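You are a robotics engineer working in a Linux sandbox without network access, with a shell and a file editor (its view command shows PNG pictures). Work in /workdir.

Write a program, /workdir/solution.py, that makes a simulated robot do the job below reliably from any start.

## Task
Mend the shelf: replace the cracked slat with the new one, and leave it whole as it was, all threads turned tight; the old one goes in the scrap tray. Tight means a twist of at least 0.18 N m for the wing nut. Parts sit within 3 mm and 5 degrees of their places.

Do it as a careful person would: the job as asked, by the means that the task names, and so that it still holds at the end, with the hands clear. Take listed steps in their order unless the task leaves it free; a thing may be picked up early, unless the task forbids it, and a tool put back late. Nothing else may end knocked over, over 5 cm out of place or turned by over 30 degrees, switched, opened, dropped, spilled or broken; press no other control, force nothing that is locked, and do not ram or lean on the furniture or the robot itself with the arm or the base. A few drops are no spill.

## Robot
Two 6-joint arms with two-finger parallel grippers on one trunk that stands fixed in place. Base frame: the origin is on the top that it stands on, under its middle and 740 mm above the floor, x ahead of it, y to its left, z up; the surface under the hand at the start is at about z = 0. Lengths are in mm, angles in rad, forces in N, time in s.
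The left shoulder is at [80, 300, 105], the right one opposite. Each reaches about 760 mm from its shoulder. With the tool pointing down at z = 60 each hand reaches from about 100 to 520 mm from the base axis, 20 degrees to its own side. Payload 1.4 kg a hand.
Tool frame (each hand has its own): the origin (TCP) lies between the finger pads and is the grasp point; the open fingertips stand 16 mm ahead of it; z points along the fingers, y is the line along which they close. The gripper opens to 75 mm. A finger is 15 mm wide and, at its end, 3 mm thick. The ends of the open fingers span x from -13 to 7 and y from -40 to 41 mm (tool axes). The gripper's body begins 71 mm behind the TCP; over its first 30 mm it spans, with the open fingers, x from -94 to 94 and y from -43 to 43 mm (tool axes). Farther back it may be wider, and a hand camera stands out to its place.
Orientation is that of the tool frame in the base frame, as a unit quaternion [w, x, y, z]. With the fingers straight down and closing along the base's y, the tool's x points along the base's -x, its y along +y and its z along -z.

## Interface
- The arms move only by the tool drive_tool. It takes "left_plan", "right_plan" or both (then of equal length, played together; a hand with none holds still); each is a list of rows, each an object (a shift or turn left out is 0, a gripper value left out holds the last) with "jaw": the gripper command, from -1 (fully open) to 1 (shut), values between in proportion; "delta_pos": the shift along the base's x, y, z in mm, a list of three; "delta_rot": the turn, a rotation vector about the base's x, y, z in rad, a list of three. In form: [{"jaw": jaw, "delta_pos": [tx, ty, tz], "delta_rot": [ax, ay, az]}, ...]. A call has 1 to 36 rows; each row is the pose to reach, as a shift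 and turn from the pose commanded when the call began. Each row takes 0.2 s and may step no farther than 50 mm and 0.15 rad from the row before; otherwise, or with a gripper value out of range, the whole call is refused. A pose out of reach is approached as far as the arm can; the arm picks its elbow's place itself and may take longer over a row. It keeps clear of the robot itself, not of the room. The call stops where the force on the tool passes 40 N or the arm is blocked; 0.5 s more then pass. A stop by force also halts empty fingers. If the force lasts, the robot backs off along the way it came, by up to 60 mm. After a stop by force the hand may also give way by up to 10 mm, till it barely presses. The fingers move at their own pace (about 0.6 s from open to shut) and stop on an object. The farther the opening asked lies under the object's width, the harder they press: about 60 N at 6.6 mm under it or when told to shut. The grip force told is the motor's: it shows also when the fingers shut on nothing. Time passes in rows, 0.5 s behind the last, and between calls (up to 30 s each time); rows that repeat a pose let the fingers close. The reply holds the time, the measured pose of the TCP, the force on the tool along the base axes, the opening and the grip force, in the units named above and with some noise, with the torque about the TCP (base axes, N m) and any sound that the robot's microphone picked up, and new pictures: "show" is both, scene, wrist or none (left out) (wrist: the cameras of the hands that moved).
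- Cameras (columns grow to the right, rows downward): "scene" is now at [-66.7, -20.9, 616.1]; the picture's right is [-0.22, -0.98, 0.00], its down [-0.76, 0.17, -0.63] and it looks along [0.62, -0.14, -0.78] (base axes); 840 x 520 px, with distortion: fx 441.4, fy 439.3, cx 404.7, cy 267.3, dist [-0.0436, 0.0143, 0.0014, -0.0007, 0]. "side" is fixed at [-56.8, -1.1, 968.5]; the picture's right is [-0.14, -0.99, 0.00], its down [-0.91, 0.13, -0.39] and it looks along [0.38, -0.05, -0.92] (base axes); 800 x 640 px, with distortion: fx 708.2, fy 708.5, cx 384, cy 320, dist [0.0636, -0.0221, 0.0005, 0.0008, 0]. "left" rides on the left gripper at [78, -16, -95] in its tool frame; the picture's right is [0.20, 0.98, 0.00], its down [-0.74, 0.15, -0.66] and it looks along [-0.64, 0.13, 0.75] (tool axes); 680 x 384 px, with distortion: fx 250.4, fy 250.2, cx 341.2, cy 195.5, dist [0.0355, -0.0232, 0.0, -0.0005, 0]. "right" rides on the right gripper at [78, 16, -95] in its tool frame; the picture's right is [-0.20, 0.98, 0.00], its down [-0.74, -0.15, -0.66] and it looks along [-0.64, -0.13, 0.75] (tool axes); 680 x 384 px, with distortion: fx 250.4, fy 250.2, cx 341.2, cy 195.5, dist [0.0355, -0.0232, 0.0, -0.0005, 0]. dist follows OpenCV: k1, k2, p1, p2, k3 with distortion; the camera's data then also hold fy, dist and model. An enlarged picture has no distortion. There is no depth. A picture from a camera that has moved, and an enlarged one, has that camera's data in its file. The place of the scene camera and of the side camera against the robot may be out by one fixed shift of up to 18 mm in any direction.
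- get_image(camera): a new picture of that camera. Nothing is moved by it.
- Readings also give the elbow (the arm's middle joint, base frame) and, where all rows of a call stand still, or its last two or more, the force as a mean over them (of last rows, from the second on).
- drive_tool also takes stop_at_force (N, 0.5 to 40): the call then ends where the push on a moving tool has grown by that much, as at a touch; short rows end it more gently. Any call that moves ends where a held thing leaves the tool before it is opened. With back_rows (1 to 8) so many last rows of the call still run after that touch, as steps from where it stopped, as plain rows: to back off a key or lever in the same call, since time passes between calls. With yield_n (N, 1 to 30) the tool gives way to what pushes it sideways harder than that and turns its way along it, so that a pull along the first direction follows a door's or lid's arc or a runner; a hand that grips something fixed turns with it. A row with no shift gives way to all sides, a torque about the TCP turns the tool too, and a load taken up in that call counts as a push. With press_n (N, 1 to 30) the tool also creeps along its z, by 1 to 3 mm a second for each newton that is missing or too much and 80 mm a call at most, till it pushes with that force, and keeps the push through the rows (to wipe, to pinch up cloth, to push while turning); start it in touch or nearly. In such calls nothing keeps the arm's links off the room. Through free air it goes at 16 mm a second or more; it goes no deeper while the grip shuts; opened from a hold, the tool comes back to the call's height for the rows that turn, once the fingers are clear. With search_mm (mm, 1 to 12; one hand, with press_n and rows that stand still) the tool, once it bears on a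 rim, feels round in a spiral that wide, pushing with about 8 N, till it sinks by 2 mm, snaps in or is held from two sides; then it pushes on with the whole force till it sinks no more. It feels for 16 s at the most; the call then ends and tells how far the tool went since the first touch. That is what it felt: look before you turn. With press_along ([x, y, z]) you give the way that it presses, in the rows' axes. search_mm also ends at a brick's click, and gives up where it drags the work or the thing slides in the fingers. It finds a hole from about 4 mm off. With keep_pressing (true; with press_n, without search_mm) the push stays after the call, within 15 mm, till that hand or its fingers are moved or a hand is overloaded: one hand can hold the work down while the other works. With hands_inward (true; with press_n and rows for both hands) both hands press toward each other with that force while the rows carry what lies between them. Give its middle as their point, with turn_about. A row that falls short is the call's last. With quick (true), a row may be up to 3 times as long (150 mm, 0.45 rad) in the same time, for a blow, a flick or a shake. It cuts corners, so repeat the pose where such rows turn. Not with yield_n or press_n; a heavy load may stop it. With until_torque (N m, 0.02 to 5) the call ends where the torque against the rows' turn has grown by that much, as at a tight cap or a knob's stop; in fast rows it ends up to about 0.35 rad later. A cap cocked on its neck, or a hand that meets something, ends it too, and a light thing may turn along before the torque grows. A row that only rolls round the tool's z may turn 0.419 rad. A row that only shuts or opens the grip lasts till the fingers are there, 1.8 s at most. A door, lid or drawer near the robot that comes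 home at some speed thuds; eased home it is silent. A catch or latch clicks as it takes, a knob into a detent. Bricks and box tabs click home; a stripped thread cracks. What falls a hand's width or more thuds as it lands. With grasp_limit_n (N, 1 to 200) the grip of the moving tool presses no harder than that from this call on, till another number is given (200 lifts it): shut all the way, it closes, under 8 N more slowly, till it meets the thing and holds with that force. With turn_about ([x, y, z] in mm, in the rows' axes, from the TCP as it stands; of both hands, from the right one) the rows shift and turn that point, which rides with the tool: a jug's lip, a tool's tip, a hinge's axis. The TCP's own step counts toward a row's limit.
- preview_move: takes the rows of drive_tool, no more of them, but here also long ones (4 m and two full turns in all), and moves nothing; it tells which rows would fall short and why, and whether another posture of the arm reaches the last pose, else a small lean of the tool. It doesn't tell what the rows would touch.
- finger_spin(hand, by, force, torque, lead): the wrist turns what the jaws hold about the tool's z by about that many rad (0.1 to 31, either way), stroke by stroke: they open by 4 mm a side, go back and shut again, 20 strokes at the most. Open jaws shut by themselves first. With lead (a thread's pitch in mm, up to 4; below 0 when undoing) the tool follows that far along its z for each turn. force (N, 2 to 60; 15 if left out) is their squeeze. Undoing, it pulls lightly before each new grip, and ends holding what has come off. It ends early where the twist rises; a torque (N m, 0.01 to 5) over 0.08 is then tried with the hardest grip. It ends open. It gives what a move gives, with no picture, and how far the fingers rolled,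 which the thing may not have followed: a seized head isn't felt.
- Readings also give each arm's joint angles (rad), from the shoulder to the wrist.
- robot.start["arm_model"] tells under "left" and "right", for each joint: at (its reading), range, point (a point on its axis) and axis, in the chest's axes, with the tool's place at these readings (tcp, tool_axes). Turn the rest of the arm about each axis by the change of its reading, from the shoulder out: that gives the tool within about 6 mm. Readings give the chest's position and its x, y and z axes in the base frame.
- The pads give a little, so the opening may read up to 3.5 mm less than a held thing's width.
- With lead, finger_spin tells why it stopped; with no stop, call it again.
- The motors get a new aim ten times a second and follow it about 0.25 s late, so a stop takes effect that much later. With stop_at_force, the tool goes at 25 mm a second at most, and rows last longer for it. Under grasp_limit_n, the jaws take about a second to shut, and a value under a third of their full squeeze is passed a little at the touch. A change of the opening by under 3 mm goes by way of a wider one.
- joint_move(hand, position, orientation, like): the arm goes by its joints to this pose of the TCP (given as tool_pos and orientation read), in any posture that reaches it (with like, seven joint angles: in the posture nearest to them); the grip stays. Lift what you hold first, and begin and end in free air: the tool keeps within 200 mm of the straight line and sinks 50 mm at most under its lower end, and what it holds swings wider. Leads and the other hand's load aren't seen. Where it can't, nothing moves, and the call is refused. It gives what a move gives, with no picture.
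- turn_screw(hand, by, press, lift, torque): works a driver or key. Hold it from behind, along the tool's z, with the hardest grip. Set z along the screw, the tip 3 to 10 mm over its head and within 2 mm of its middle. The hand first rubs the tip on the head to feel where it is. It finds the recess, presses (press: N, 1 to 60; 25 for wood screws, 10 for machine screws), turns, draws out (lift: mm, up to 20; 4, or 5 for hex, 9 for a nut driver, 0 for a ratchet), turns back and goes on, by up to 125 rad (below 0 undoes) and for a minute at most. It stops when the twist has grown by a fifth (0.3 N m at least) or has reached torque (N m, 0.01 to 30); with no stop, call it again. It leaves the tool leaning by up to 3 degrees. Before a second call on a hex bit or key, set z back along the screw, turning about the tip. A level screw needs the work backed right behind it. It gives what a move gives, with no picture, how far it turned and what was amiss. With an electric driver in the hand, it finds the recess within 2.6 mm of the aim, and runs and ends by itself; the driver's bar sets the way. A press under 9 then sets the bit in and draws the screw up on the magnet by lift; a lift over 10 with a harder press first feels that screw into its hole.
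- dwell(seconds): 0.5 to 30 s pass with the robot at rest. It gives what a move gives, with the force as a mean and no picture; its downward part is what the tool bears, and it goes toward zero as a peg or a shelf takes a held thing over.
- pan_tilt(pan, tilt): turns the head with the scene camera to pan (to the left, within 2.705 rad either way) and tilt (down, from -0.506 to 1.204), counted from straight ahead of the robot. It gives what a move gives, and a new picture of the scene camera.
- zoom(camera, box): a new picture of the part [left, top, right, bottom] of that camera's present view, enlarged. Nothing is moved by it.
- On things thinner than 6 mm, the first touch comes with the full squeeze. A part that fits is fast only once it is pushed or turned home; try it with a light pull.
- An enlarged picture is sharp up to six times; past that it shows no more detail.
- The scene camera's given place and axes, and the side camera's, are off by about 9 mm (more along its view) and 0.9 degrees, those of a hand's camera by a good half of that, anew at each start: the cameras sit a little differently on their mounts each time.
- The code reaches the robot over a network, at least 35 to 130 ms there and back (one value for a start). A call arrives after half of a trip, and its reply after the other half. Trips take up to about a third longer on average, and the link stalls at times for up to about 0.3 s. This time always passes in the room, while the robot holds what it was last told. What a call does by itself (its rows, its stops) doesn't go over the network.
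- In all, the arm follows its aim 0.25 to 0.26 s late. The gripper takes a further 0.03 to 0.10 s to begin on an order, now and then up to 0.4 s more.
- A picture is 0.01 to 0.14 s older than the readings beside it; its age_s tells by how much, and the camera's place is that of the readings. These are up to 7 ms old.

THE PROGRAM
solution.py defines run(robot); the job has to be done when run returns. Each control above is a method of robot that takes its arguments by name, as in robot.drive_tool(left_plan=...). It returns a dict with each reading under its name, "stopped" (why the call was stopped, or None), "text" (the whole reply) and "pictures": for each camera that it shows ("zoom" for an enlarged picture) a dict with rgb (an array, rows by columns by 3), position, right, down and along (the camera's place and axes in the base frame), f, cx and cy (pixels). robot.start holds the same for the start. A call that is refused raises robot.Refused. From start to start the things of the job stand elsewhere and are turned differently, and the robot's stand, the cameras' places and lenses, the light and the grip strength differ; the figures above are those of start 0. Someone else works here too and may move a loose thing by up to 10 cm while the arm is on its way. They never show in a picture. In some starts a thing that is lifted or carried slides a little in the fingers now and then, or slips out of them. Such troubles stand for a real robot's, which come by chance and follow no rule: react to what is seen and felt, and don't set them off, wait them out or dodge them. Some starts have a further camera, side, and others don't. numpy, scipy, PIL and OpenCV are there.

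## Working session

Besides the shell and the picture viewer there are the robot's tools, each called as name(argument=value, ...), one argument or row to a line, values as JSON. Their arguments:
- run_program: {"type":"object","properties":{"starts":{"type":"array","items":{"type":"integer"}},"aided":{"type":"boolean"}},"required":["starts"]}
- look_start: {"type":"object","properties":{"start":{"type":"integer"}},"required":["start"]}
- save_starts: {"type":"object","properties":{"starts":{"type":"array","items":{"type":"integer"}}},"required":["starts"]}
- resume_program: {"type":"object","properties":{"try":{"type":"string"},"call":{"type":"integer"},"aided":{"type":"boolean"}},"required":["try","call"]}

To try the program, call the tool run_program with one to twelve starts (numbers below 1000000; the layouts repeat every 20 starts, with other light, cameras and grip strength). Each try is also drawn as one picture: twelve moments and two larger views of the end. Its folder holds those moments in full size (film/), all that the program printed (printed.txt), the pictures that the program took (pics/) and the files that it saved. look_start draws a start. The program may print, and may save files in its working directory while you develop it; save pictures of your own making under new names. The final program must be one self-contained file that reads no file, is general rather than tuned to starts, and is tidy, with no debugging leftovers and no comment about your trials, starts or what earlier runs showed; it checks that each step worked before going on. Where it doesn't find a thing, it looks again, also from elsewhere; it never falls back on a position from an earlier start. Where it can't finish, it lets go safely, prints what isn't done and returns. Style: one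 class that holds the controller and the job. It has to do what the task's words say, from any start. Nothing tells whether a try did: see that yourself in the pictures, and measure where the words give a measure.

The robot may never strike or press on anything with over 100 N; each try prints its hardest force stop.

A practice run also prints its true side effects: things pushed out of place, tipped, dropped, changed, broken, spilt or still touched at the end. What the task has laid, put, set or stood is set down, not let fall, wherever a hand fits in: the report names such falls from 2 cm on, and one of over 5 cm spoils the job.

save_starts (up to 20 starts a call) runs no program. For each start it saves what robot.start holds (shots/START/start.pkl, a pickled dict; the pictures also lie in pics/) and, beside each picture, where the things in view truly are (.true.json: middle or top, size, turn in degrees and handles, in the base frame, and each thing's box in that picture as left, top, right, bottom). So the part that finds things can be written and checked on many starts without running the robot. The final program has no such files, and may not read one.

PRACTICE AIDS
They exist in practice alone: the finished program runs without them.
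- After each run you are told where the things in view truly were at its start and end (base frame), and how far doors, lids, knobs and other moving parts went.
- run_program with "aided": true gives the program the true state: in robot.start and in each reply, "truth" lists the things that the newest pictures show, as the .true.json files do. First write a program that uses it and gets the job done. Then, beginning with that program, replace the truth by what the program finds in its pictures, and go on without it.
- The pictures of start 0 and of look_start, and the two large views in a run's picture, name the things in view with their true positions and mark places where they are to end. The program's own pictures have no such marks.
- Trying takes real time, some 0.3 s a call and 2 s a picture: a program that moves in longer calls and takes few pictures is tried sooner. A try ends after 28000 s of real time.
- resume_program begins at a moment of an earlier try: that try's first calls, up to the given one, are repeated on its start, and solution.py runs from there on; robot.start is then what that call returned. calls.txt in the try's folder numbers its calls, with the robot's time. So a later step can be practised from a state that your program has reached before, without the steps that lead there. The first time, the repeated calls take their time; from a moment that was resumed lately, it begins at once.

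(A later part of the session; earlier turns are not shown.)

```bash
cd /workdir && wc -l src/*.py && cat src/b_ctrl.py
```

```text
  494 src/a_geom.py
  291 src/b_ctrl.py
  257 src/c_look.py
  367 src/d_handle.py
  146 src/e_nut.py
  154 src/f_job.py
 1709 total


# ---------------------------------------------------------------- the controller and the job

DOWN = np.diag([-1.0, 1.0, -1.0])
OPEN, WING_GAP, SLACK, PAD = 75.0, 58.0, 15.0, 12.0
TIGHT, ATTEMPTS, LEAST_ROOM, SNAGS, SHORT = 0.18, 8, 0.07, 10, "fell short"
STATIONS = [(-60, 60, 135, -30), (0, 40, 115, -95), (-60, 0, 105, 10), (-40, 130, 135, -60), (-100, 30, 125, -10), (0, -30, 115, -70)]
LEANS, TIPPING_LEANS = np.radians([10, 15, 20, 25, 30]), np.radians([-27, -18, -9, 0, 12, 24, 35])
JOINTS, LEVERS = [0, 1, 3, 4, 5, 6], np.array([1, 1, 1, 100, 100, 100])
ROCKING = np.array([0.012, 0.009, -0.009, -0.012, -0.012, 0.012])
ERROR_SIGMA = np.r_[[0.03] * 6, 15, 15, 4, 0.01, 0.015, 0.02, 0.015, 0.01, 0.02, [1.0] * 3, [0.006] * 3]
PLAY_SIGMA = np.r_[0.7, 0.7, 0.5, [0.0025] * 3]


class Setback(Exception):
    """A step did not work."""


def hand_axes(yaw, lean):
    """The tool pointing down, leaning towards its camera about the line of closing, then turned by yaw."""
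    return rot_z(yaw) @ rot([0, -lean, 0]) @ DOWN


def holds(width, yaws, points):
    """Ways to grip a part across a width: the hand's yaw (degrees) and the place of its pads, on the part."""
    return [SimpleNamespace(width=width, yaw=np.radians(yaw), point=np.array(point, float)) for point in points for yaw in yaws]


def hand_at(point, yaw, lean):
    return pose(point, hand_axes(yaw, lean)) @ pose((0, 0, -PAD))


HUB_HOLDS, WING_HOLDS = holds(16, (67.5, -67.5, 112.5, -112.5), [(0, 0, 7)]), holds(41, (0, 180), [(0, 0, 14)])
HALF_TURNS, ANY_TURNS = np.radians([0, 180]), np.radians(np.arange(0, 360, 45))
ON_SIDE = rot([0, np.pi / 2, 0])

# A part counts as seen when a share of its edges shows: "likely" where it is expected, "sure" elsewhere.
# A small part may have tumbled: then it lies in one of its "tumbles", and its "side_holds" serve to grip it.
KINDS = {
    "slat": dict(shape=SLAT, small=False, likely=0.38, sure=0.56, turns=HALF_TURNS,
                 holds=holds(44, (0, 180), [(x, 0, 7) for x in (0, -35, 35, -70, 70)])),
    "batten": dict(shape=BATTEN, small=False, likely=0.38, sure=0.58, turns=HALF_TURNS,
                   holds=holds(28, (90, -90), [(0, y, 8) for y in (0, -35, 35, -80, 80)])),
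    "collar": dict(shape=COLLAR, small=True, likely=0.45, sure=0.72, turns=ANY_TURNS,
                   holds=holds(23.5, range(0, 360, 45), [(0, 0, 5.3)]), tumbles=[ON_SIDE],
                   side_holds=holds(23.5, (0, 180), [(0, 0, 4)]) + holds(8, (90, -90), [(0, 0, 4)])),
    "wing nut": dict(shape=NUT, small=True, likely=0.62, sure=0.72, turns=ANY_TURNS, holds=HUB_HOLDS,
                     tumbles=[ON_SIDE @ rot_z(roll) for roll in (-0.33, 0, 0.33)] + [rot([0, 2.165, 0])],
                     side_holds=holds(40, (0, 180), [(0, 0, 15)]) + holds(13, (90, -90), [(0, 0, 6)])),
    "scrap tray": dict(shape=TRAY, small=False, sure=0.33)}


def new_part(name, home):
    return sized_body(where=pose(home), name=name, home=pose(home), seated=False, trapped=False,
                      trail=[], failed_holds=[], **KINDS[name])


def tumbled(part):
    return part.small and tilt_of(part.pose) > 0.6


def squared(part, grip):
    """A part's pose in the hand as the pads leave it: centred between them and, if it is long, flat against them."""
    if not part.small:
        across = grip[:3, part.size[:2].argmin()]
        grip = pivoted(grip, np.array([0, 0, PAD]), np.cross(across, (0, np.sign(across[1]), 0)))
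    return pose((0, -apply(grip, (0, 0, part.size[2] / 2))[1], 0)) @ grip


def berth(on, offset, rim=0.0, slack=15.0, snug=False):
    """Where a part is to lie: its pose on another thing, the height of what it must clear, and how exactly."""
    return SimpleNamespace(on=on, offset=offset, rim=rim, slack=slack, snug=snug)


class ShelfMender:
    def __init__(self, robot):
        self.robot, self.readings = robot, dict(robot.start)
        self.base, self.head = pose(), pose()
        self.frame, self.table = sized_body(FRAME, pose()), body(TABLE, pose())
        self.slats = [new_part("slat", (0, y, POCKET_Z)) for y in SLAT_YS]
        self.battens = [new_part("batten", (s * STUD_X, 0, RAIL_Z)) for s in SIDES]
        self.collars = [new_part("collar", (s * STUD_X, 0, BATTEN_Z)) for s in SIDES]
        self.nuts = [new_part("wing nut", (s * STUD_X, 0, COLLAR_Z)) for s in SIDES]
        self.parts = self.slats + self.battens + self.collars + self.nuts
        for part in self.slats + self.battens + self.collars:
            part.seated = True
        self.arms = [self.make_arm(name) for name in ("right", "left")]
        self.working = self.arms[0]
        self.old_slat = self.new_slat = self.tray = self.scrap = None
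        self.fixtures, self.bookings = [], []

    # ------------------------------------------------------------ kinematics

    def make_arm(self, name):
        model = self.readings["arm_model"][name]
        chest = np.array(self.readings["chest position"])
        points, axes = np.array(model["point"])[JOINTS] + chest, np.array(model["axis"])[JOINTS]
        tool = pose(model["tcp"] + chest, np.transpose(model["tool_axes"]))
        wrist = points[5] + axes[5] * ((points[4] - points[5]) @ axes[5])
        arm = SimpleNamespace(
            name=name, foot=np.r_[points[0, :2], points[1, 2]], wrist=apply(inv(tool), wrist),
            links=[norm((points[1] - points[0])[:2]), *norm(np.diff([*points[1:4], wrist], axis=0), axis=1)],
            signs=np.sign(axes[range(6), [2, 1, 1, 1, 0, 2]]), errors=np.zeros(len(ERROR_SIGMA) + 6),
            doubt=np.diag(np.r_[ERROR_SIGMA, PLAY_SIGMA] ** 2), held=None, grip=None, first_grip=None, gap=OPEN, ready=False)
        ends = arm.signs[:, None] * (np.array(model["range"])[JOINTS] - np.array(model["at"])[JOINTS, None])
        arm.limits = np.sort(self.posture(arm, tool).angles[:, None] + ends, axis=1)
        arm.aim = arm.last_look = arm.rest = self.reading(arm)
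        arm.lens = view_of(self.readings["pictures"][name])
        arm.mount = inv(arm.aim) @ arm.lens.pose
        return arm

    def posture(self, arm, reading):
        """The joint angles, joint places and Jacobian that go with a tool pose as the motors read it."""
        tool = inv(self.base) @ reading
        offset, upper, fore, drop = arm.links
        wrist = apply(tool, arm.wrist) - arm.foot
        swing = np.arctan2(wrist[1], wrist[0])
        pitch, sway, roll = Rotation.from_matrix(rot_z(-swing) @ tool[:3, :3] @ DOWN).as_euler("YXZ")
        wrist = np.array([norm(wrist[:2]), 0, wrist[2]])
        knuckle = wrist + drop * np.array([np.sin(pitch), 0, np.cos(pitch)])
        span = np.hypot(knuckle[0] - offset, knuckle[2])
        bend = np.arccos(np.clip((span ** 2 - upper ** 2 - fore ** 2) / (2 * upper * fore), -1, 1))
        raising = np.arctan2(knuckle[0] - offset, knuckle[2]) - np.arctan2(fore * np.sin(bend), upper + fore * np.cos(bend))
        elbow = (offset + upper * np.sin(raising), 0, upper * np.cos(raising))
        plane = self.base @ pose(arm.foot, rot_z(swing))
        places = apply(plane, [(0, 0, 0), (offset, 0, 0), elbow, knuckle, wrist, wrist])
        axes = np.array([(0, 0, 1), *[(0, 1, 0)] * 3, (np.cos(pitch), 0, -np.sin(pitch))]) @ plane[:3, :3].T
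        axes = np.vstack([axes, -reading[:3, 2]])
        return SimpleNamespace(angles=np.array([swing, raising, bend, pitch - raising - bend, sway, roll]), places=places,
                               axes=axes, jacobian=np.c_[np.cross(axes, reading[:3, 3] - places), axes].T)

    def room(self, arm, target):
        """The least margin (rad) of the joints to their ends, the elbow to straight or the wall, and the hand to the robot."""
        reading = self.reading_for(arm, target, 1)
        posture, hand = self.posture(arm, reading), apply(inv(self.base) @ reading, [(0, 0, PAD), arm.mount[:3, 3], (-44, 0, -90)])
        to_foot = norm(hand - np.clip(hand, arm.foot * (1, 1, 0), arm.foot), axis=1) - (90, 97, 143)
        to_post = norm(hand[:, :2], axis=1) - (98, 48, 0)
        return min(*(posture.angles - arm.limits[:, 0]), *(arm.limits[:, 1] - posture.angles), 0.5 * (posture.angles[2] - 0.25),
                   (posture.places[2, 1] - RIGHT_Y) / arm.links[1], *to_foot / 100, *to_post / 100)

    def error_terms(self, arm, reading):
        """How joint offsets, the stand's place, sag, the tool's seat and play each move the tool."""
        posture, tool = self.posture(arm, reading), reading[:3, 3]
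        stand = np.r_[np.cross(np.eye(3), tool - posture.places[0]).T, np.eye(3)]
        moments = np.cross(apply(reading, (-40, 0, -110)) - posture.places, (0, 0, -1))
        sag = posture.jacobian * (moments * posture.axes).sum(1) / 250
        return np.c_[posture.jacobian, np.eye(6)[:, :3], stand, sag[:, [1, 2, 4]], np.kron(np.eye(2), reading[:3, :3]), np.eye(6)]

    def reading(self, arm):
        w, x, y, z = self.readings[arm.name + "_orientation"]
        return self.base @ pose(self.readings[arm.name + "_tool_pos"], Rotation.from_quat([x, y, z, w]).as_matrix())

    def corrected(self, arm, reading):
        return nudged(reading, self.error_terms(arm, reading) @ arm.errors)

    def tool(self, arm):
        """Where the tool truly is, as far as is known."""
        return self.corrected(arm, self.reading(arm))

    def aimed(self, arm):
        """Where the tool would truly come to rest if nothing held it."""
        return self.corrected(arm, arm.aim)

    def reading_for(self, arm, target, rounds=3):
        reading = target
        for _ in range(rounds):
            reading = nudged(target, -self.error_terms(arm, reading) @ arm.errors)
        return reading

    def opening(self, arm):
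        return self.readings[arm.name + "_finger_gap"]

    def torque(self, arm):
        """The torque against a clockwise turn about the vertical."""
        return self.readings[arm.name + "_wrist_torque"][2]

    # ------------------------------------------------------------ moving

    def send(self, arm, aims, gap=None, **options):
        """Plays poses, given as the motors should read them, as rows.  Returns why the robot stopped, if it did."""
        arm.gap = arm.gap if gap is None else gap
        jaw = float(np.clip(1 - 2 * arm.gap / OPEN, -1, 1))
        for first in range(0, len(aims), 36):
            batch = aims[first:first + 36]
            steps = [step_between(arm.aim, aim).reshape(2, 3) @ self.base[:3, :3] for aim in batch]
            plan = [{"jaw": jaw, "delta_pos": shift.tolist(), "delta_rot": turn.tolist()} for shift, turn in steps]
            self.readings.update(self.robot.drive_tool(**{arm.name + "_plan": plan}, **options))
            short = "short" in self.readings["text"] or norm(step_between(batch[-1], self.reading(arm)) * LEVERS) > 35
            stopped = self.readings["stopped"] or (SHORT if short else None)
            arm.aim = self.reading(arm) if stopped else batch[-1]
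            if arm.held is not None:
                self.follow_held(arm, stopped or "")
            if stopped:
                return stopped
        return None

    def follow_held(self, arm, stopped):
        """Keeps the held part's pose up with the hand, and checks that it is still there."""
        part = arm.held
        part.trail, part.pose = [part.pose], self.tool(arm) @ arm.grip
        if "left the tool" in stopped or self.opening(arm) < arm.width - 3:
            arm.held = None
            raise Setback(f"the {part.name} slipped out of the fingers")

    def path(self, arm, targets, pace=30.0, turning=0.14):
        """Rows that lead through true tool poses in straight lines."""
        aims = [arm.aim]
        for target in targets:
            start = aims[-1]
            step = step_between(start, self.reading_for(arm, target))
            count = int(max(norm(step[:3]) / pace, norm(step[3:]) / turning)) + 1
            aims += [nudged(start, step * (k + 1) / count) for k in range(count)]
        return aims[1:]

    def shiver(self, arm, aim):
        """Rows that rock every joint less and less, so that friction leaves it where it is aimed."""
        swing = self.posture(arm, aim).jacobian @ ROCKING
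        return [nudged(aim, swing * share) for share in (1, -1, 0.85, -0.8, 0.7, -0.6, 0.5, -0.4, 0.2, 0)]

    def settle(self, arm, targets=(), pace=30.0, **options):
        """Moves through the targets and lets the joints come to rest free of friction."""
        aims = self.path(arm, targets, pace) or [arm.aim]
        return self.send(arm, aims + self.shiver(arm, aims[-1]), **options)

    def reach(self, arm, target, tolerance=1.6, pace=30.0, **options):
        """Brings the tool to a pose in free air."""
        for _ in range(3):
            stopped = self.settle(arm, self.swing(arm, self.aimed(arm), target), pace, **options)
            arm.aim = nudged(arm.aim, 0.7 * step_between(arm.aim, self.reading(arm)))
            miss = step_between(self.tool(arm), target)
            if stopped or max(norm(miss[:3]), 100 * norm(miss[3:])) < tolerance:
                break
        return stopped

    def eased(self, arm, target, least=0.04):
        """The pose with the tool leaning and turning towards the arm's foot as little as the joints allow."""
        bearing = self.bearing(arm, target[:3, 3])
        way = np.sign(wrap(bearing - yaw_of(target[:3, :3] @ DOWN)))
        turns = sorted(product([0], np.arange(-14, 7) * 0.05, way * np.arange(7) * 0.1), key=norm)
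        options = (nudged(target, np.r_[0, 0, 0, rot_z(bearing) @ turn]) for turn in turns)
        return next((option for option in options if self.room(arm, option) > least), target)

    def outside(self, arm, target):
        """The pose moved out from the arm's foot and from the head's post, if it is too near to pass them."""
        for centre, radius in ((arm.foot, 195), ((0, 0, 0), 135)):
            offset = (target[:3, 3] - apply(self.base, centre)) * (1, 1, 0)
            target = pose(unit(offset) * max(0, radius - norm(offset))) @ target
        return target

    def bearing(self, arm, point):
        x, y, _ = point - apply(self.base, arm.foot)
        return np.arctan2(y, x)

    def turn_between(self, arm, start, end):
        """The change of yaw from one tool pose to another, the way round that the wrist allows."""
        bearings = [self.bearing(arm, tool[:3, 3]) for tool in (start, end)]
        first, last = (bearing + wrap(yaw_of(tool[:3, :3] @ DOWN) - bearing) for bearing, tool in zip(bearings, (start, end)))
        return last - first

    def swing(self, arm, start, end):
        """Poses on the way from one tool pose to another."""
        spin = np.r_[0, 0, 0, 0, 0, self.turn_between(arm, start, end)]
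        rest = step_between(start, nudged(end, -spin))
        count = int(max(norm(rest[:3]) / 56, (abs(spin[5]) + norm(rest[3:])) / 0.26)) + 1
        return [nudged(nudged(start, rest * share), spin * share) for share in np.arange(1, count + 1) / count]

    def route(self, arm, target, height):
        """Poses that lead up, across and down.  On a long way the hand keeps clear of what stands behind the shelf."""
        stops = start, end = [raised(tool, max(0, height - tool[2, 3])) for tool in (self.aimed(arm), target)]
        if norm(step_between(start, end) * (1, 1, 0, 50, 50, 50)) > 80:
            stops[1:1] = [pose((min(0, -15 - tool[0, 3]), np.clip(other[1, 3] - tool[1, 3], -40, 40), 0)) @ tool
                          for tool, other in ((start, end), (end, start))]
        between = [self.outside(arm, tool) for a, b in zip(stops, stops[1:]) for tool in self.swing(arm, a, b)]
        return [self.eased(arm, start), *(self.eased(arm, tool, 0.1) for tool in between[:-1]), self.eased(arm, end), self.eased(arm, target)]

    def travel(self, arm, target, height=112.0, **options):
        """Goes over everything on the table to a pose; if something stops the arm, it tries again, higher."""
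        for _ in range(3):
            stopped = self.settle(arm, self.route(arm, target, height), **options)
            arm.aim = self.reading(arm)
            if not stopped or norm(step_between(self.tool(arm), target) * LEVERS) < 20:
                return
            height += 30 * (stopped != SHORT)
        raise Setback(f"the {arm.name} arm is blocked")

    def ease(self, arm, targets):
        """Moves slowly, the joints rocking so that friction does not pull the tool off its line."""
        aims = self.path(arm, targets, 2.0, 0.1)
        rocked = [self.shiver(arm, aim)[4 + k % 2] for k, aim in enumerate(aims[::-1])][::-1]
        return self.send(arm, rocked + self.shiver(arm, aims[-1])[5:])
```

```bash
cd /workdir && cat src/c_look.py
```

```text
    # ------------------------------------------------------------ looking

    @staticmethod
    def finger_bodies(tool, gap):
        return [body(FINGERS[s], tool @ pose((0, s * gap / 2, 0))) for s in SIDES]

    def hand_bodies(self, arm):
        return self.finger_bodies(self.tool(arm), self.opening(arm)) + [body(PALM, self.tool(arm))]

    def arm_bodies(self, arm):
        joints = self.posture(arm, self.reading(arm)).places[:5]
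        return [body(LINK, pose(point)) for a, b in zip(joints, joints[1:]) for point in np.linspace(a, b, 6)]

    def landmarks(self):
        return [self.frame] + [part for part in self.parts if part.seated]

    def scenery(self, subjects):
        return [thing for thing in [self.frame, self.table] + self.parts if all(thing is not subject for subject in subjects)]

    def bystanders(self, subjects):
        """Everything but the subjects: what may hide them or show behind them."""
        return self.scenery(subjects) + [piece for arm in self.arms for piece in self.hand_bodies(arm)]

    def clearance(self, points, part):
        """How high points are over whatever, other than the part, lies under them."""
        return cast(ZENITH, unit(points - ZENITH), self.scenery([part]) + self.fixtures)[0] - norm(points - ZENITH, axis=1)

    def hand_picture(self, arm, point=None, enlarged=1.0):
        """A new view of a hand's camera, truly placed, enlarged round a point."""
        lens = arm.lens
        lens.pose = self.tool(arm) @ arm.mount
        if enlarged == 1.0:
            view = view_of(self.robot.get_image(camera=arm.name)["pictures"][arm.name])
        else:
            half = lens.size / enlarged / 2
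            middle = np.clip(project(lens, point), half, lens.size - half)
            box = [int(edge) for edge in np.r_[middle - half, middle + half].round()]
            view = view_of(self.robot.zoom(camera=arm.name, box=box)["pictures"]["zoom"])
        view.pose = lens.pose
        return view

    def overviews(self):
        """New views of the table from the head, turned this way and that, and from the side camera if there is one."""
        for pan in (0.0, -0.45, 0.45):
            yield view_of(self.robot.pan_tilt(pan=pan, tilt=0.95)["pictures"]["scene"])
        if "side" in self.robot.start["pictures"]:
            yield view_of(self.robot.get_image(camera="side")["pictures"]["side"])

    def calibrate_camera(self, arm):
        """Finds how the hand's camera truly sits, from the outline of the open fingers."""
        tool = self.tool(arm)
        view = self.hand_picture(arm, apply(tool, (0, 0, -15)), 1.6)
        fingers = [body(finger.shape[:3], finger.pose) for finger in self.finger_bodies(tool, self.opening(arm))]
        fit = best_fit(view, fingers, [], tool[:3, 3], spread(8, (0.6, 0.3, 0.6), tool[:3, :3]), True)
        if fit.share > 0.55:
            arm.mount = inv(nudged(tool, fit.step)) @ view.pose
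        return fit.share > 0.55

    def look(self, arm, point=None, enlarged=1.0):
        """Takes a picture with the hand's camera and learns from the shelf in it where the hand truly is."""
        reading = self.reading(arm)
        travel = step_between(arm.last_look, reading)
        memory = 0.8 * np.exp(-norm(travel[:3]) / 100 - norm(travel[3:]))
        fading = np.r_[np.ones(len(ERROR_SIGMA)), np.full(6, memory)]
        arm.errors, arm.last_look = arm.errors * fading, reading
        arm.doubt = arm.doubt * np.outer(fading, fading) + np.diag(np.r_[0 * ERROR_SIGMA, PLAY_SIGMA] ** 2) * (1 - memory ** 2)
        view, terms = self.hand_picture(arm, point, enlarged), self.error_terms(arm, reading)
        prior, marks = terms @ arm.doubt @ terms.T, self.landmarks()
        arguments = view, marks, self.bystanders(marks), self.tool(arm)[:3, 3]
        fit = best_fit(*arguments, prior + spread(0.5, 0.1), np.trace(prior[:3, :3]) > 9)
        if fit.share < 0.5:
            fit = max(fit, best_fit(*arguments, prior + spread(3, 0.7), True), key=lambda f: f.count)
        view.placed = fit.count > 60 and fit.share > (0.42 if fit.count < 250 else 0.3)
        if view.placed:
            information = inv(inv(fit.information + 1e-3 * inv(prior)) + spread(0.1, 0.05))
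            arm.doubt = inv(inv(arm.doubt) + terms.T @ information @ terms)
            arm.errors = arm.errors - arm.doubt @ terms.T @ information @ fit.step
            view.pose = self.tool(arm) @ arm.mount
        view.doubt, view.hand = terms @ arm.doubt @ terms.T, self.hand_bodies(arm)
        if arm.held is not None:
            arm.held.pose = self.tool(arm) @ arm.grip
        return view

    def rival_fits(self, arm, view, part, wider):
        """Fits of a part farther from where it is thought to be; a held part may have swung between the pads."""
        others, tool = self.bystanders([part]), self.tool(arm)
        angles = np.arange(-0.8, 0.81, 0.1) if part is arm.held else ()
        swung = [pivoted(part.pose, apply(tool, (0, 0, PAD)), tool[:3, 1] * angle) for angle in angles]
        fits = [fit_shape(view, part.shape, guess, others, 0.36 * wider) for guess in swung]
        return fits + [fit_shape(view, part.shape, part.pose, others, wider, True)]

    def outdoes(self, part, rival, fit):
        """Whether a rival fit is clearly better than a fit, possible and, for a long part at rest, truly another."""
        apart = norm(apply(rival.pose, part.points) - apply(fit.pose, part.points), axis=1).max()
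        another = part.small or part is self.working.held or fit.share < part.likely or apart > 8.5
        better = rival.share > max(part.sure, fit.share + 0.15) and rival.count > max(20, 0.8 * fit.count)
        return better and another and not self.sunk(part, rival.pose)

    def locate(self, arm, part, prior, wider=None, loose=False):
        """Tells whether the hand's camera shows a part within the prior or, clearly better, near it; notes its pose."""
        point = apply(part.pose, (0, 0, 8))
        view = self.look(arm, point, 2.0 if part.small and distance_to([self.frame], [point]) == 0 else 1.0)
        if wider is None:
            prior, wider = prior + view.doubt, 25 * prior + view.doubt
        if part.small:
            view = self.hand_picture(arm, point, 3.5)
        others = self.bystanders([part])
        fit = fit_shape(view, part.shape, part.pose, others, prior)
        if fit.share < 0.8:
            rivals = [rival for rival in self.rival_fits(arm, view, part, wider) if self.outdoes(part, rival, fit)]
            fit = max(rivals, key=lambda rival: rival.share, default=fit)
        if loose and not part.small:
            fit = fit_ends(view, part, fit, others, prior)
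        found = fit.share > part.likely and fit.count > 20
        if found:
            part.pose = fit.pose
        return found

    # ------------------------------------------------------------ searching

    def fallen(self, part, where):
        """The pose in which a part comes to rest when it drops straight down; a long one tips on what lies under it."""
        if part.shape is NUT and norm(where[:2, 3] - part.home[:2, 3]) < 10 and tilt_of(where) < 0.6:
            return pose((*part.home[:2, 3], np.clip(where[2, 3], COLLAR_Z, THREAD_Z)), where[:3, :3])
        if part.small:
            return raised(where, -self.clearance(apply(where, part.points), part).min())
        level, sole = levelled(where), part.points[part.points[:, 2] < 0.1] * (1 - 3 / part.size)
        rise, along, across = linprog((1, 0, 0), -np.c_[np.ones(len(sole)), sole[:, :2]], self.clearance(apply(level, sole), part),
                                      bounds=[(None, None), (-0.6, 0.6), (-0.6, 0.6)]).x
        return level @ pose((0, 0, rise), rot((across, -along, 0)))

    def sunk(self, part, where):
        """Whether a part is long and would, at a pose, run through something that stands on the table."""
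        inner = np.maximum(apply(where, part.points * (1 - 5 / part.size)), (-np.inf, -np.inf, 0))
        return not part.small and np.mean(self.clearance(inner, part) < -6) > 0.05

    def surroundings(self):
        return self.fixtures + [link for arm in self.arms for link in self.arm_bodies(arm)]

    def on_table(self, view, part, region):
        """A score and a pose for the likeliest place of a flat part on the table."""
        others, yaws = self.bystanders([part, self.table]) + self.surroundings(), yaw_of(part.pose) + np.radians(np.arange(-90, 90, 6))
        return find_flat(view, [body(part.shape, pose())], part.size, region, yaws, others)

    def believable(self, view, part, fit):
        """Whether a fit surely shows a part: whole, lying on something, and not another known thing."""
        twins = [other for other in self.parts if other is not part and other.shape is part.shape]
        return (fit.share > part.sure and fit.count > 20 and fit.pose[2, 3] < self.fallen(part, fit.pose)[2, 3] + 8
                and not self.sunk(part, fit.pose)
                and in_picture(view, project(view, apply(fit.pose, part.points))).mean() > (0.9 if part.small else 0.6)
                and all(norm(twin.pose[:2, 3] - fit.pose[:2, 3]) > 15 for twin in twins)
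                and novelty(view, body(part.shape, fit.pose), self.bystanders([part])) > 0.35)

    def choose_pose(self, view, part, guesses, prior):
        """Tells whether a part shows near one of the guessed poses, the likeliest first; notes its pose."""
        others = self.bystanders([part])
        if len(guesses) > 5:
            guesses[1:] = sorted(guesses[1:], key=lambda guess: -fit_shape(view, part.shape, guess, others, prior).share)[:5]
        fits = [fit_shape(view, part.shape, guess, others, prior, True) for guess in guesses]
        for fit in sorted(fits, key=lambda option: 0.05 * tilt_of(option.pose) - option.share):
            if self.believable(view, part, fit):
                part.pose = (fit if part.small else fit_ends(view, part, fit, others, prior)).pose
                return True
        return False

    def spot_long(self, view, part, place):
        """Tells whether a long part shows in its seat, on the table near a place, or on whatever lies at that place."""
        off_seat = norm(place[:2, 3] - part.home[:2, 3])
        if off_seat < 30:
            fit = fit_shape(view, part.shape, part.home, self.bystanders([part]), spread(0.5, 0.1))
            if fit.share > 0.7 and self.believable(view, part, fit):
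                part.pose = fit.pose
                return True
        score, flat = self.on_table(view, part, (place[:2, 3], (240, 240)))
        if score > 0.5 and self.choose_pose(view, part, [flat], spread((7, 7, 0.3), (0.2, 0.2, 3)) + view.doubt):
            return True
        slid = [part.home @ pose((shift, 0, 0)) for shift in (-75, -30, 30, 75) if part.shape is not BATTEN and off_seat < 110]
        return self.choose_pose(view, part, [self.fallen(part, guess) for guess in (place, flat, *slid)], spread((12, 12, 3), (4, 4, 7)))

    def spot_small(self, arm, view, part, place):
        """Tells whether a small part shows, either way up, at a place or where the view has something unexplained."""
        eye, middle = view.pose[:3, 3], np.array([0, 0, 0.4 * part.size[2]])
        strange = strange_spots(view, self.bystanders([part]), 8)
        strange = strange[cast(eye, unit(strange - eye), self.surroundings())[2] < 0][:5]
        attitudes = [rot_z(yaw_of(place) + yaw) for yaw in np.radians(np.arange(0, 180 if part.shape is NUT else 1, 30))]
        attitudes += [rot_z(yaw) @ tumble for yaw in np.radians(np.arange(0, 360, 30)) for tumble in part.tumbles]
        for point in [apply(self.fallen(part, place), middle), *sorted(strange, key=lambda p: norm(p - place[:3, 3]))]:
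            guesses = [self.fallen(part, pose(point, axes) @ pose(-middle)) for axes in attitudes]
            if self.choose_pose(self.hand_picture(arm, point, 3.5), part, guesses, spread((7, 7, 3), (4, 4, 12))):
                return True
        return False

    def spot_tray(self, view, tray, place):
        """Tells whether the tray's colour shows near a place; notes its pose if that is clear, or new."""
        score, flat = self.on_table(view, tray, (place[:2, 3], (260, 240)))
        if score > (0.8 if norm(flat[:3, 3] - tray.pose[:3, 3]) < 18 else tray.sure):
            tray.pose = flat
        return score > tray.sure

    def spot(self, arm, part, place):
        """Tells whether a part shows anywhere near a place in the hand's view; notes its pose."""
        view = self.look(arm)
        if part.shape is TRAY:
            return self.spot_tray(view, part, place)
        return self.spot_small(arm, view, part, place) if part.small else self.spot_long(view, part, place)

    def likely_places(self, part):
        """Where to look for a part: where it last was, where the overviews show its like, then all over the table."""
        if any(part is known for known in self.parts):
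            yield from part.trail + [part.pose]
        if not part.small:
            self.withdraw()
            for view in self.overviews():
                view.pose = self.head @ view.pose
                score, guess = self.on_table(view, part, ((-30, 0), (320, 560)))
                if score > 0.3:
                    yield guess
        points = sorted(product((30, -160), (0, -170, -340, 170, 340), [0]), key=lambda point: norm(point - part.pose[:3, 3]))
        yield from map(pose, points)

    def hover_poses(self, arm, part, point, yaw):
        """Poses from which the hand's camera sees a part at a point, from three sides, clear of the fingers."""
        bearing, broadside = self.bearing(arm, point), yaw + np.pi / 2 * (part.size[0] > part.size[1])
        for heading in bearing + wrap(broadside - bearing + np.radians(np.roll([0, 60, -60], len(part.failed_holds) // 2)), np.pi):
            options = [pose(point, rot(rot_z(bearing) @ (0, -lean, 0)) @ hand_axes(heading, 0)) @ pose((0.42 * height - 40, 0, -height))
                       for height in ((104, 75) if part.small else (170, 135, 104, 75)) for lean in np.radians([0, 10, 20, 30, -15, -30])]
            yield from [tool for tool in options if self.room(arm, tool) > LEAST_ROOM][:1]

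    def hover(self, part, place):
        """Tells whether a part shows from any side when a hand hovers over a place; notes its pose."""
        point = np.clip(place[:3, 3], (-260, -420, RAIL_Z), (BACK_X, 420, RAIL_Z))
        arm = min(self.arms, key=lambda a: norm(point - apply(self.base, a.foot)) - 60 * (a is self.working))
        for tool in self.hover_poses(arm, part, point, yaw_of(place)):
            self.engage(arm)
            self.travel(arm, tool, gap=OPEN)
            if self.spot(arm, part, place):
                return True
        return False

    def search(self, part, places=None):
        """Finds a part by hovering over one likely place after another.  What shows far off is looked at again from above."""
        tried, last = [], part.pose
        for place in places or self.likely_places(part):
            if any(norm(place[:2, 3] - other) < 30 for other in tried):
                continue
            tried.append(place[:2, 3])
            for _ in range(3):
                if not self.hover(part, place):
                    break
                if norm(part.pose[:2, 3] - place[:2, 3]) < 45:
                    part.trail = []
                    return
                place, part.pose = part.pose, last
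        if part.small and distance_to([self.frame], [last[:3, 3]]) == 0:
            part.pose = pose(np.clip(last[:3, 3], (-60, -120, 0), (60, 120, 0)))
        raise Setback(f"the {part.name} is not to be found")
```

```bash
cd /workdir && cat src/d_handle.py
```

```text
    # ------------------------------------------------------------ choosing arms, grips and places

    @staticmethod
    def aloft(part, where):
        """The pose raised so far that the part clears the studs."""
        return raised(where, STUD_Z + (8 if part.small else 19) - underside(part, where))

    def leeway(self, arm, part, where, hand):
        """The arm's least room when it holds a part, with the hand placed so on it, at a pose and above it."""
        idle = next(other for other in self.arms if other is not arm)
        if norm(where[:2, 3] - idle.rest[:2, 3]) < 220 or norm(where[:2, 3] - apply(self.base, idle.foot)[:2]) < 220:
            return -1.0
        return min(self.room(arm, level @ hand) for level in (self.aloft(part, where), where))

    def snags(self, part, tool, gap):
        """How many points of the hand, at a pose, would be in something other than the part."""
        pieces = self.finger_bodies(tool, gap) + [body(PALM + HOUSING, tool)]
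        points = np.vstack([apply(thing.pose, piece.points[::4]) for thing in pieces for piece in thing.shape])
        return (self.clearance(points, part) < -2.5).sum()

    def handiest(self, arm, part, goal, hand, least=LEAST_ROOM):
        """The cost and pose of the best way round to lay a part, held so, at a goal."""
        options = [(np.inf, goal)]
        for turn in part.turns:
            end = nudged(goal, np.r_[0, 0, 0, 0, 0, turn])
            room = self.leeway(arm, part, end, hand)
            if room > least and self.snags(part, end @ hand, 2 * min(part.size[:2]) + SLACK) < SNAGS:
                options.append(((0.03 if part.small else 0.3) * (turn != 0) - 0.1 * room, end))
                if turn == 0:
                    break
        return min(options, key=lambda option: option[0])

    def plan_move(self, part, start, goal, arms=None, leans=(*LEANS, 0, *-LEANS[::2])):
        """The handiest arm and grip that take a part from one pose to another, or None."""
        plans = []
        for arm, hold in product(arms or self.arms, part.holds):
            for lean in leans:
                hand = hand_at(hold.point, hold.yaw, lean)
                room = self.leeway(arm, part, start, hand)
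                snags = self.snags(part, start @ hand, hold.width + SLACK) if room > LEAST_ROOM else SNAGS
                cost = self.handiest(arm, part, goal, hand)[0] if snags < SNAGS else np.inf
                if cost < np.inf:
                    cost += (lean if lean > 0 else 0.6 - lean) + 0.007 * norm(hold.point[:2])
                    cost += 0.05 * snags + 0.03 * (arm is not self.working) - 0.2 * room
                    cost += 0.15 * sum(hold is failed for failed in part.failed_holds)
                    plans.append(SimpleNamespace(cost=cost, arm=arm, hand=hand, hold=hold))
                    break
        return min(plans, key=lambda plan: plan.cost, default=None)

    def plan_return(self, part, start):
        """The arm and grip that take a part from a pose back to its place, or None."""
        if part.shape is NUT:
            return self.plan_move(part, start, start, [part.plan.arm], [part.plan.lean])
        return self.plan_move(part, start, part.home)

    def side_grips(self, part):
        """The arms and grips that can take a tumbled part, the fingertips down on what it lies on."""
        heading = np.arctan2(part.pose[1, 2], part.pose[0, 2])
        for hold, lean in product(part.side_holds, TIPPING_LEANS):
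            point = apply(part.pose, hold.point)
            depth = (point[2] - underside(part, part.pose) - 3.5 - 2 * abs(lean)) / np.cos(lean)
            hand = inv(part.pose) @ hand_at(point, heading + hold.yaw, lean) @ pose((0, 0, depth))
            if self.snags(part, part.pose @ hand, hold.width + SLACK) < SNAGS / 2:
                for arm in self.arms:
                    if self.leeway(arm, part, part.pose, hand) > LEAST_ROOM:
                        yield SimpleNamespace(arm=arm, hand=hand, hold=hold)

    def plan_righting(self, part):
        """The grip and the free place with which a tumbled part is stood as nearly upright as can be."""
        options = [(plan, pose(axes=hand_axes(0, lean) @ plan.hand[:3, :3].T)) for plan in self.side_grips(part) for lean in TIPPING_LEANS]
        spots = list(islice(self.free_spots(part, part.pose[:3, 3], 40), 8))
        for plan, attitude in sorted(options, key=lambda option: tilt_of(option[1]) + 0.05 * (option[0].arm is not self.working)):
            for spot in spots:
                goal = raised(spot @ attitude, -underside(part, attitude))
                if self.handiest(plan.arm, part, goal, plan.hand)[0] < np.inf:
                    return plan, berth(self.table, goal)
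        raise Setback(f"the {part.name} lies where it cannot be gripped")

    def spacing(self, part, where):
        """How far a part at a pose is from the nearest other thing on the table."""
        others = [thing for thing in [self.frame] + self.parts + self.fixtures if thing is not part]
        return distance_to(others + [booking for booking in self.bookings if booking.part is not part], apply(where, part.points))

    def free_spots(self, part, near, margin=20):
        """Poses for a part on the table, a margin clear of everything; first those near a point and not under an arm."""
        points = np.array(list(product(range(-290, 61, 25), range(-425, 426, 25), [0])))
        cramped = sum(np.maximum(200 - norm((points - apply(self.base, arm.foot))[:, :2], axis=1), 0) for arm in self.arms)
        order = np.argsort(norm(points - near, axis=1) + 4 * cramped)
        for point, yaw in product(points[order], np.radians([0] if part.small else [0, 90, 30, -30, 60, -60])):
            spot = pose(point, rot_z(yaw))
            if apply(inv(self.base) @ spot, part.points)[:, 0].min() > 50 and self.spacing(part, spot) > margin:
                yield spot

    def return_cost(self, part, start):
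        """How awkward it is to take a part back from a pose, whichever way a nut's wings may point."""
        plans = [self.plan_return(part, start @ pose(axes=rot_z(turn))) for turn in ((0, np.pi / 2) if part.shape is NUT else (0,))]
        return max(plan.cost if plan else np.inf for plan in plans)

    def parking(self, part):
        """Free spots from which one arm can take a part back to its place; the roomy and handy ones first."""
        for margin, cost in ((35 if part.small else 20, self.return_cost(part, part.home) + 0.07), (20, np.inf)):
            spots = self.free_spots(part, np.array([-200, 0, 0]), margin)
            yield from (spot for spot in spots if self.return_cost(part, spot) < cost)

    def plan_stage(self, part, place):
        """The grip for a part and where to lay it: in its place or, if that takes two moves, at a stop on the way."""
        if tumbled(part):
            return self.plan_righting(part)
        goal = self.goal_of(place)
        plan = self.plan_move(part, part.pose, goal)
        if plan:
            return plan, place
        if self.plan_move(part, part.pose, part.pose):
            for spot in self.free_spots(part, (part.pose[:3, 3] + goal[:3, 3]) / 2):
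                plan = self.plan_move(part, part.pose, spot)
                if plan and self.plan_move(part, spot, goal):
                    return plan, berth(self.table, spot)
        raise Setback(f"the {part.name} is out of reach")

    def withdraw(self, but=None):
        """Takes the arms to their places of rest beside the shelf."""
        for arm in self.arms:
            if arm is not but and norm(step_between(self.tool(arm), arm.rest)[:3]) > 50:
                self.travel(arm, arm.rest, gap=OPEN)

    def engage(self, arm):
        """Gives the shelf over to one arm."""
        self.withdraw(but=arm)
        self.working = arm
        if not arm.ready:
            self.prepare(arm)

    def prepare(self, arm):
        """Learns where a hand and its camera truly are, from its fingers and from views of the shelf."""
        side, calibrated, arm.views = np.sign(arm.foot[1]), self.calibrate_camera(arm), []
        for x, y, z, yaw in STATIONS:
            self.travel(arm, hand_at((x, y * side, z), np.radians(yaw * side), LEANS[0]), gap=OPEN)
            calibrated = calibrated or self.calibrate_camera(arm)
            if calibrated:
                arm.views += [view for view in [self.look(arm)] if view.placed]
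            if len(arm.views) == 3:
                arm.ready = True
                return
        raise Setback(f"the {arm.name} hand's camera does not show the shelf")

    # ------------------------------------------------------------ handling parts

    def grasp(self, arm, part, width):
        """Shuts the fingers on a part and notes how it lies in the hand."""
        self.send(arm, [arm.aim] * 4, gap=0)
        if abs(self.opening(arm) + 1 - width) > 3.5:
            raise Setback(f"the fingers missed the {part.name}")
        arm.held, arm.width, part.seated = part, self.opening(arm), False
        arm.grip = arm.first_grip = squared(part, inv(self.tool(arm)) @ part.pose)

    def let_go(self, arm):
        """Opens the fingers a little and rises clear."""
        arm.held = None
        self.send(arm, [arm.aim] * 3, gap=arm.gap or self.opening(arm) + SLACK)
        self.settle(arm, [self.eased(arm, raised(self.aimed(arm), 25))], pace=8)

    def lifts(self, arm, height):
        """Pulls gently, and tells whether the held part rose from the shelf.  If not, the pull is taken back."""
        start, errors, doubt = self.tool(arm), arm.errors, arm.doubt
        self.ease(arm, [raised(start, height)])
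        if self.tool(arm)[2, 3] > start[2, 3] + 0.37 * height:
            self.look(arm)
        if self.tool(arm)[2, 3] > start[2, 3] + 0.37 * height:
            return True
        arm.errors, arm.doubt = errors, doubt
        self.ease(arm, [start])
        return False

    def pick(self, part, plan):
        """Looks at a part from above and from between the fingers, grips it and lifts it a little."""
        arm = plan.arm
        part.failed_holds.append(plan.hold)
        self.engage(arm)
        self.travel(arm, raised(part.pose @ plan.hand, 45), gap=plan.hold.width + SLACK)
        play = 1.0 if part.seated else 2.0
        if not self.locate(arm, part, spread((play, play, 0.3), (0.2, 0.2, play)), loose=not part.seated):
            raise Setback(f"the {part.name} is not where it was")
        if self.room(arm, part.pose @ plan.hand) < 0 or self.snags(part, part.pose @ plan.hand, arm.gap) > 2 * SNAGS:
            raise Setback(f"the {part.name} needs another grip")
        self.reach(arm, raised(part.pose @ plan.hand, 18), 2.5)
        self.ease(arm, [part.pose @ plan.hand])
        if not self.locate(arm, part, spread((1, 1, 0.2), (0.2, 0.2, 1)), loose=not part.seated):
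            raise Setback(f"the {part.name} is not where it was")
        if norm(step_between(self.tool(arm), part.pose @ plan.hand)[:3]) > 1.6:
            self.reach(arm, part.pose @ plan.hand)
        self.grasp(arm, part, plan.hold.width)
        if not self.lifts(arm, 14):
            arm.held = None
            raise Setback(f"the {part.name} sticks")
        part.failed_holds.clear()

    def see_grip(self, arm):
        """Finds how the held part now lies in the hand."""
        arm.grip, axes = squared(arm.held, arm.grip), self.tool(arm)[:3, :3]
        self.locate(arm, arm.held, spread((1.0, 0.2, 0.6), (0.4, 1.2, 0.4), axes), spread((5, 0.5, 3), (0.5, 6, 1), axes))
        arm.grip = inv(self.tool(arm)) @ arm.held.pose

    def carrying_pose(self, arm):
        return self.aloft(arm.held, arm.held.pose) @ inv(arm.grip)

    def hoist(self, arm):
        self.send(arm, self.path(arm, [self.eased(arm, self.carrying_pose(arm))], 6))
        self.see_grip(arm)

    def carry(self, arm, goal):
        """Carries the held part to above a goal, high enough however it hangs in the fingers."""
        self.travel(arm, self.aloft(arm.held, goal) @ inv(arm.grip), self.carrying_pose(arm)[2, 3])
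        self.see_grip(arm)

    @staticmethod
    def check_grip(arm):
        if norm(step_between(arm.first_grip, arm.grip)[3:]) > 0.12:
            raise Setback(f"the {arm.held.name} has turned in the fingers")

    def jiggle(self, arm, where, size):
        """Rubs the held part round a pose, so that it slips over a rim that it rests on."""
        turn = 0 if arm.held.small else 0.008
        phases = np.linspace(0, 4 * np.pi, 25)[1:]
        steps = [size * np.sin(a / 4) ** 0.5 * np.array([np.cos(a), np.sin(a), 0, 0, 0, turn * np.sin(2.5 * a)]) for a in phases]
        aims = self.path(arm, [nudged(where, step) @ inv(arm.grip) for step in steps])
        self.send(arm, aims + self.shiver(arm, aims[-1])[3:])

    def drift(self, arm, goal):
        """The level shift and turn that would bring the held part over the goal.  A tipped slat belongs towards its low end."""
        self.see_grip(arm)
        step, slope = step_between(arm.held.pose, goal) * (1, 1, 0, 0, 0, 1), arm.held.pose[0, 2]
        if arm.held.shape is SLAT and abs(slope) > 0.025:
            step[0] = 5 * np.sign(slope)
        return step

    def insert(self, arm, goal):
        """Lowers the held part into a snug place, steering and jiggling it where it catches."""
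        part, bias, sizes = arm.held, np.zeros(6), [9, 7, 5, 8, 6, 4, 6, 4, 3]
        height, most = part.pose[2, 3] - goal[2, 3], np.array([12 if part.shape is SLAT else 5, 5, 0, 0, 0, 0.03])
        while True:
            wanted = -5 if height < 4 else height - 9
            self.ease(arm, [nudged(raised(goal, wanted), bias) @ inv(arm.grip)])
            height = part.pose[2, 3] - goal[2, 3]
            if height < (3 if wanted == -5 else 1.5):
                return
            if height < max(wanted + 5, 3):
                bias = np.zeros(6)
            elif sizes:
                bias = np.clip(bias + 0.8 * self.drift(arm, goal), -most, most)
                self.jiggle(arm, nudged(raised(goal, height - 6), bias), sizes.pop())
                height = part.pose[2, 3] - goal[2, 3]
            else:
                raise Setback(f"the {part.name} does not go in")

    def touch_down(self, arm, goal):
        """Lowers the held part until it rests on something, and takes most of the push off."""
        part = arm.held
        for wanted in np.arange(part.pose[2, 3] - goal[2, 3] - 9, -32, -7):
            self.ease(arm, [raised(goal, wanted) @ inv(arm.grip)])
            if part.pose[2, 3] - goal[2, 3] > wanted + 4.5:
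                break
        if part.pose[2, 3] - goal[2, 3] > 14:
            raise Setback(f"the {part.name} does not go down")
        self.send(arm, [raised(arm.aim, max(0, self.reading(arm)[2, 3] - arm.aim[2, 3] - 2))])

    @staticmethod
    def goal_of(place):
        return levelled(place.on.pose) @ place.offset

    def goal_in_grip(self, arm, place):
        """The pose in which the held part, as it now lies in the hand, can be laid in a place."""
        if place.snug:
            self.check_grip(arm)
        for least in (LEAST_ROOM, 0.02):
            cost, goal = self.handiest(arm, arm.held, self.goal_of(place), inv(arm.grip), least)
            if cost < np.inf:
                return goal
        raise Setback(f"the {arm.held.name} cannot reach its place in this grip")

    def place(self, arm, place):
        """Lays the held part in a place and lets it go."""
        part = arm.held
        self.hoist(arm)
        self.carry(arm, self.goal_in_grip(arm, place))
        if place.on is self.tray:
            if not self.spot(arm, self.tray, self.tray.pose):
                raise Setback("the scrap tray is not where it was")
            self.carry(arm, self.goal_in_grip(arm, place))
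        goal = self.goal_in_grip(arm, place)
        above = raised(goal, max(place.rim - goal[2, 3], 0) + 4)
        self.reach(arm, raised(above, 6) @ inv(arm.grip), np.inf, pace=15)
        if place.snug:
            self.see_grip(arm)
            self.check_grip(arm)
            self.reach(arm, above @ inv(arm.grip), 1.2, pace=12)
            self.insert(arm, goal)
        else:
            self.touch_down(arm, goal)
        self.let_go(arm)
        if not self.locate(arm, part, spread((1.5, 1.5, 0.6), (0.4, 0.4, 1.5))):
            raise Setback(f"the {part.name} does not lie as it was laid")

    def empty_hand(self):
        """Lays down what the working hand still holds, on a free spot near by, and rises clear."""
        arm, part, tried = self.working, self.working.held, []
        for spot in self.free_spots(part, part.pose[:3, 3]) if part else ():
            if arm.held is None or len(tried) == 3:
                break
            if all(norm(spot[:3, 3] - other) > 80 for other in tried) and self.handiest(arm, part, spot, inv(arm.grip))[0] < np.inf:
                tried.append(spot[:3, 3])
                try:
                    if underside(part, part.pose) < STUD_Z and not self.lifts(arm, 12):
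                        break
                    return self.place(arm, berth(self.table, spot))
                except Setback as setback:
                    print(f"While freeing the hand: {setback}.")
        if arm.held is not None:
            self.ease(arm, [raised(self.tool(arm), -max(0, self.clearance(apply(part.pose, part.points), part).min()))])
        return self.let_go(arm)

    def move(self, part, place):
        """Takes a part one stage towards a place and tells whether that went well.  If not, it finds the part again."""
        plan, stage = (None, place) if self.working.held else self.plan_stage(part, place)
        try:
            if plan:
                self.pick(part, plan)
            self.place(self.working, stage)
            laid = True
        except Setback as setback:
            print(f"Looking again: {setback}.")
            self.empty_hand()
            self.search(part)
            laid = False
        if stage.on is self.tray:
            self.search(self.tray)
        return laid

    def lies_in(self, part, place, play=8.0):
        """Whether a part lies in a place, level and at the right height within the play."""
        miss = inv(self.goal_of(place)) @ part.pose
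        turn = 0 if part.small else abs(wrap(yaw_of(miss), np.pi))
        level = abs(miss[2, 3]) < play and tilt_of(miss) < min(0.09, (play + 1) / max(part.size))
        return level and norm(miss[:2, 3]) < place.slack and turn * max(part.size) < place.slack + 1

    def bring(self, part, place):
        """Moves a part until it lies in a place.  A snug fit has to be both felt and seen or, after three tries, either."""
        for attempt in range(ATTEMPTS):
            signs = self.move(part, place), self.lies_in(part, place, 3.2)
            if self.lies_in(part, place) and (not place.snug or all(signs) or (attempt > 2 and any(signs))):
                return
        raise Setback(f"the {part.name} does not get to its place")

    def is_parked(self, part):
        """Whether a part stands on the open table, ready to be taken back to its place."""
        standing = part is not self.working.held and part.pose[2, 3] < 7 and tilt_of(part.pose) < (0.25 if part.small else 0.06)
        return standing and self.spacing(part, part.pose) > 10 and self.plan_return(part, part.pose) is not None

    def set_aside(self, part):
        """Parks a part on the table, unless it is parked already; each try goes to another spot."""
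        spots = islice(self.parking(part), ATTEMPTS)
        while not self.is_parked(part):
            spot = next(spots, None)
            if spot is None:
                raise Setback(f"the {part.name} cannot be laid aside")
            self.move(part, berth(self.table, spot))
        self.bookings = [booking for booking in self.bookings if booking.part is not part]
```

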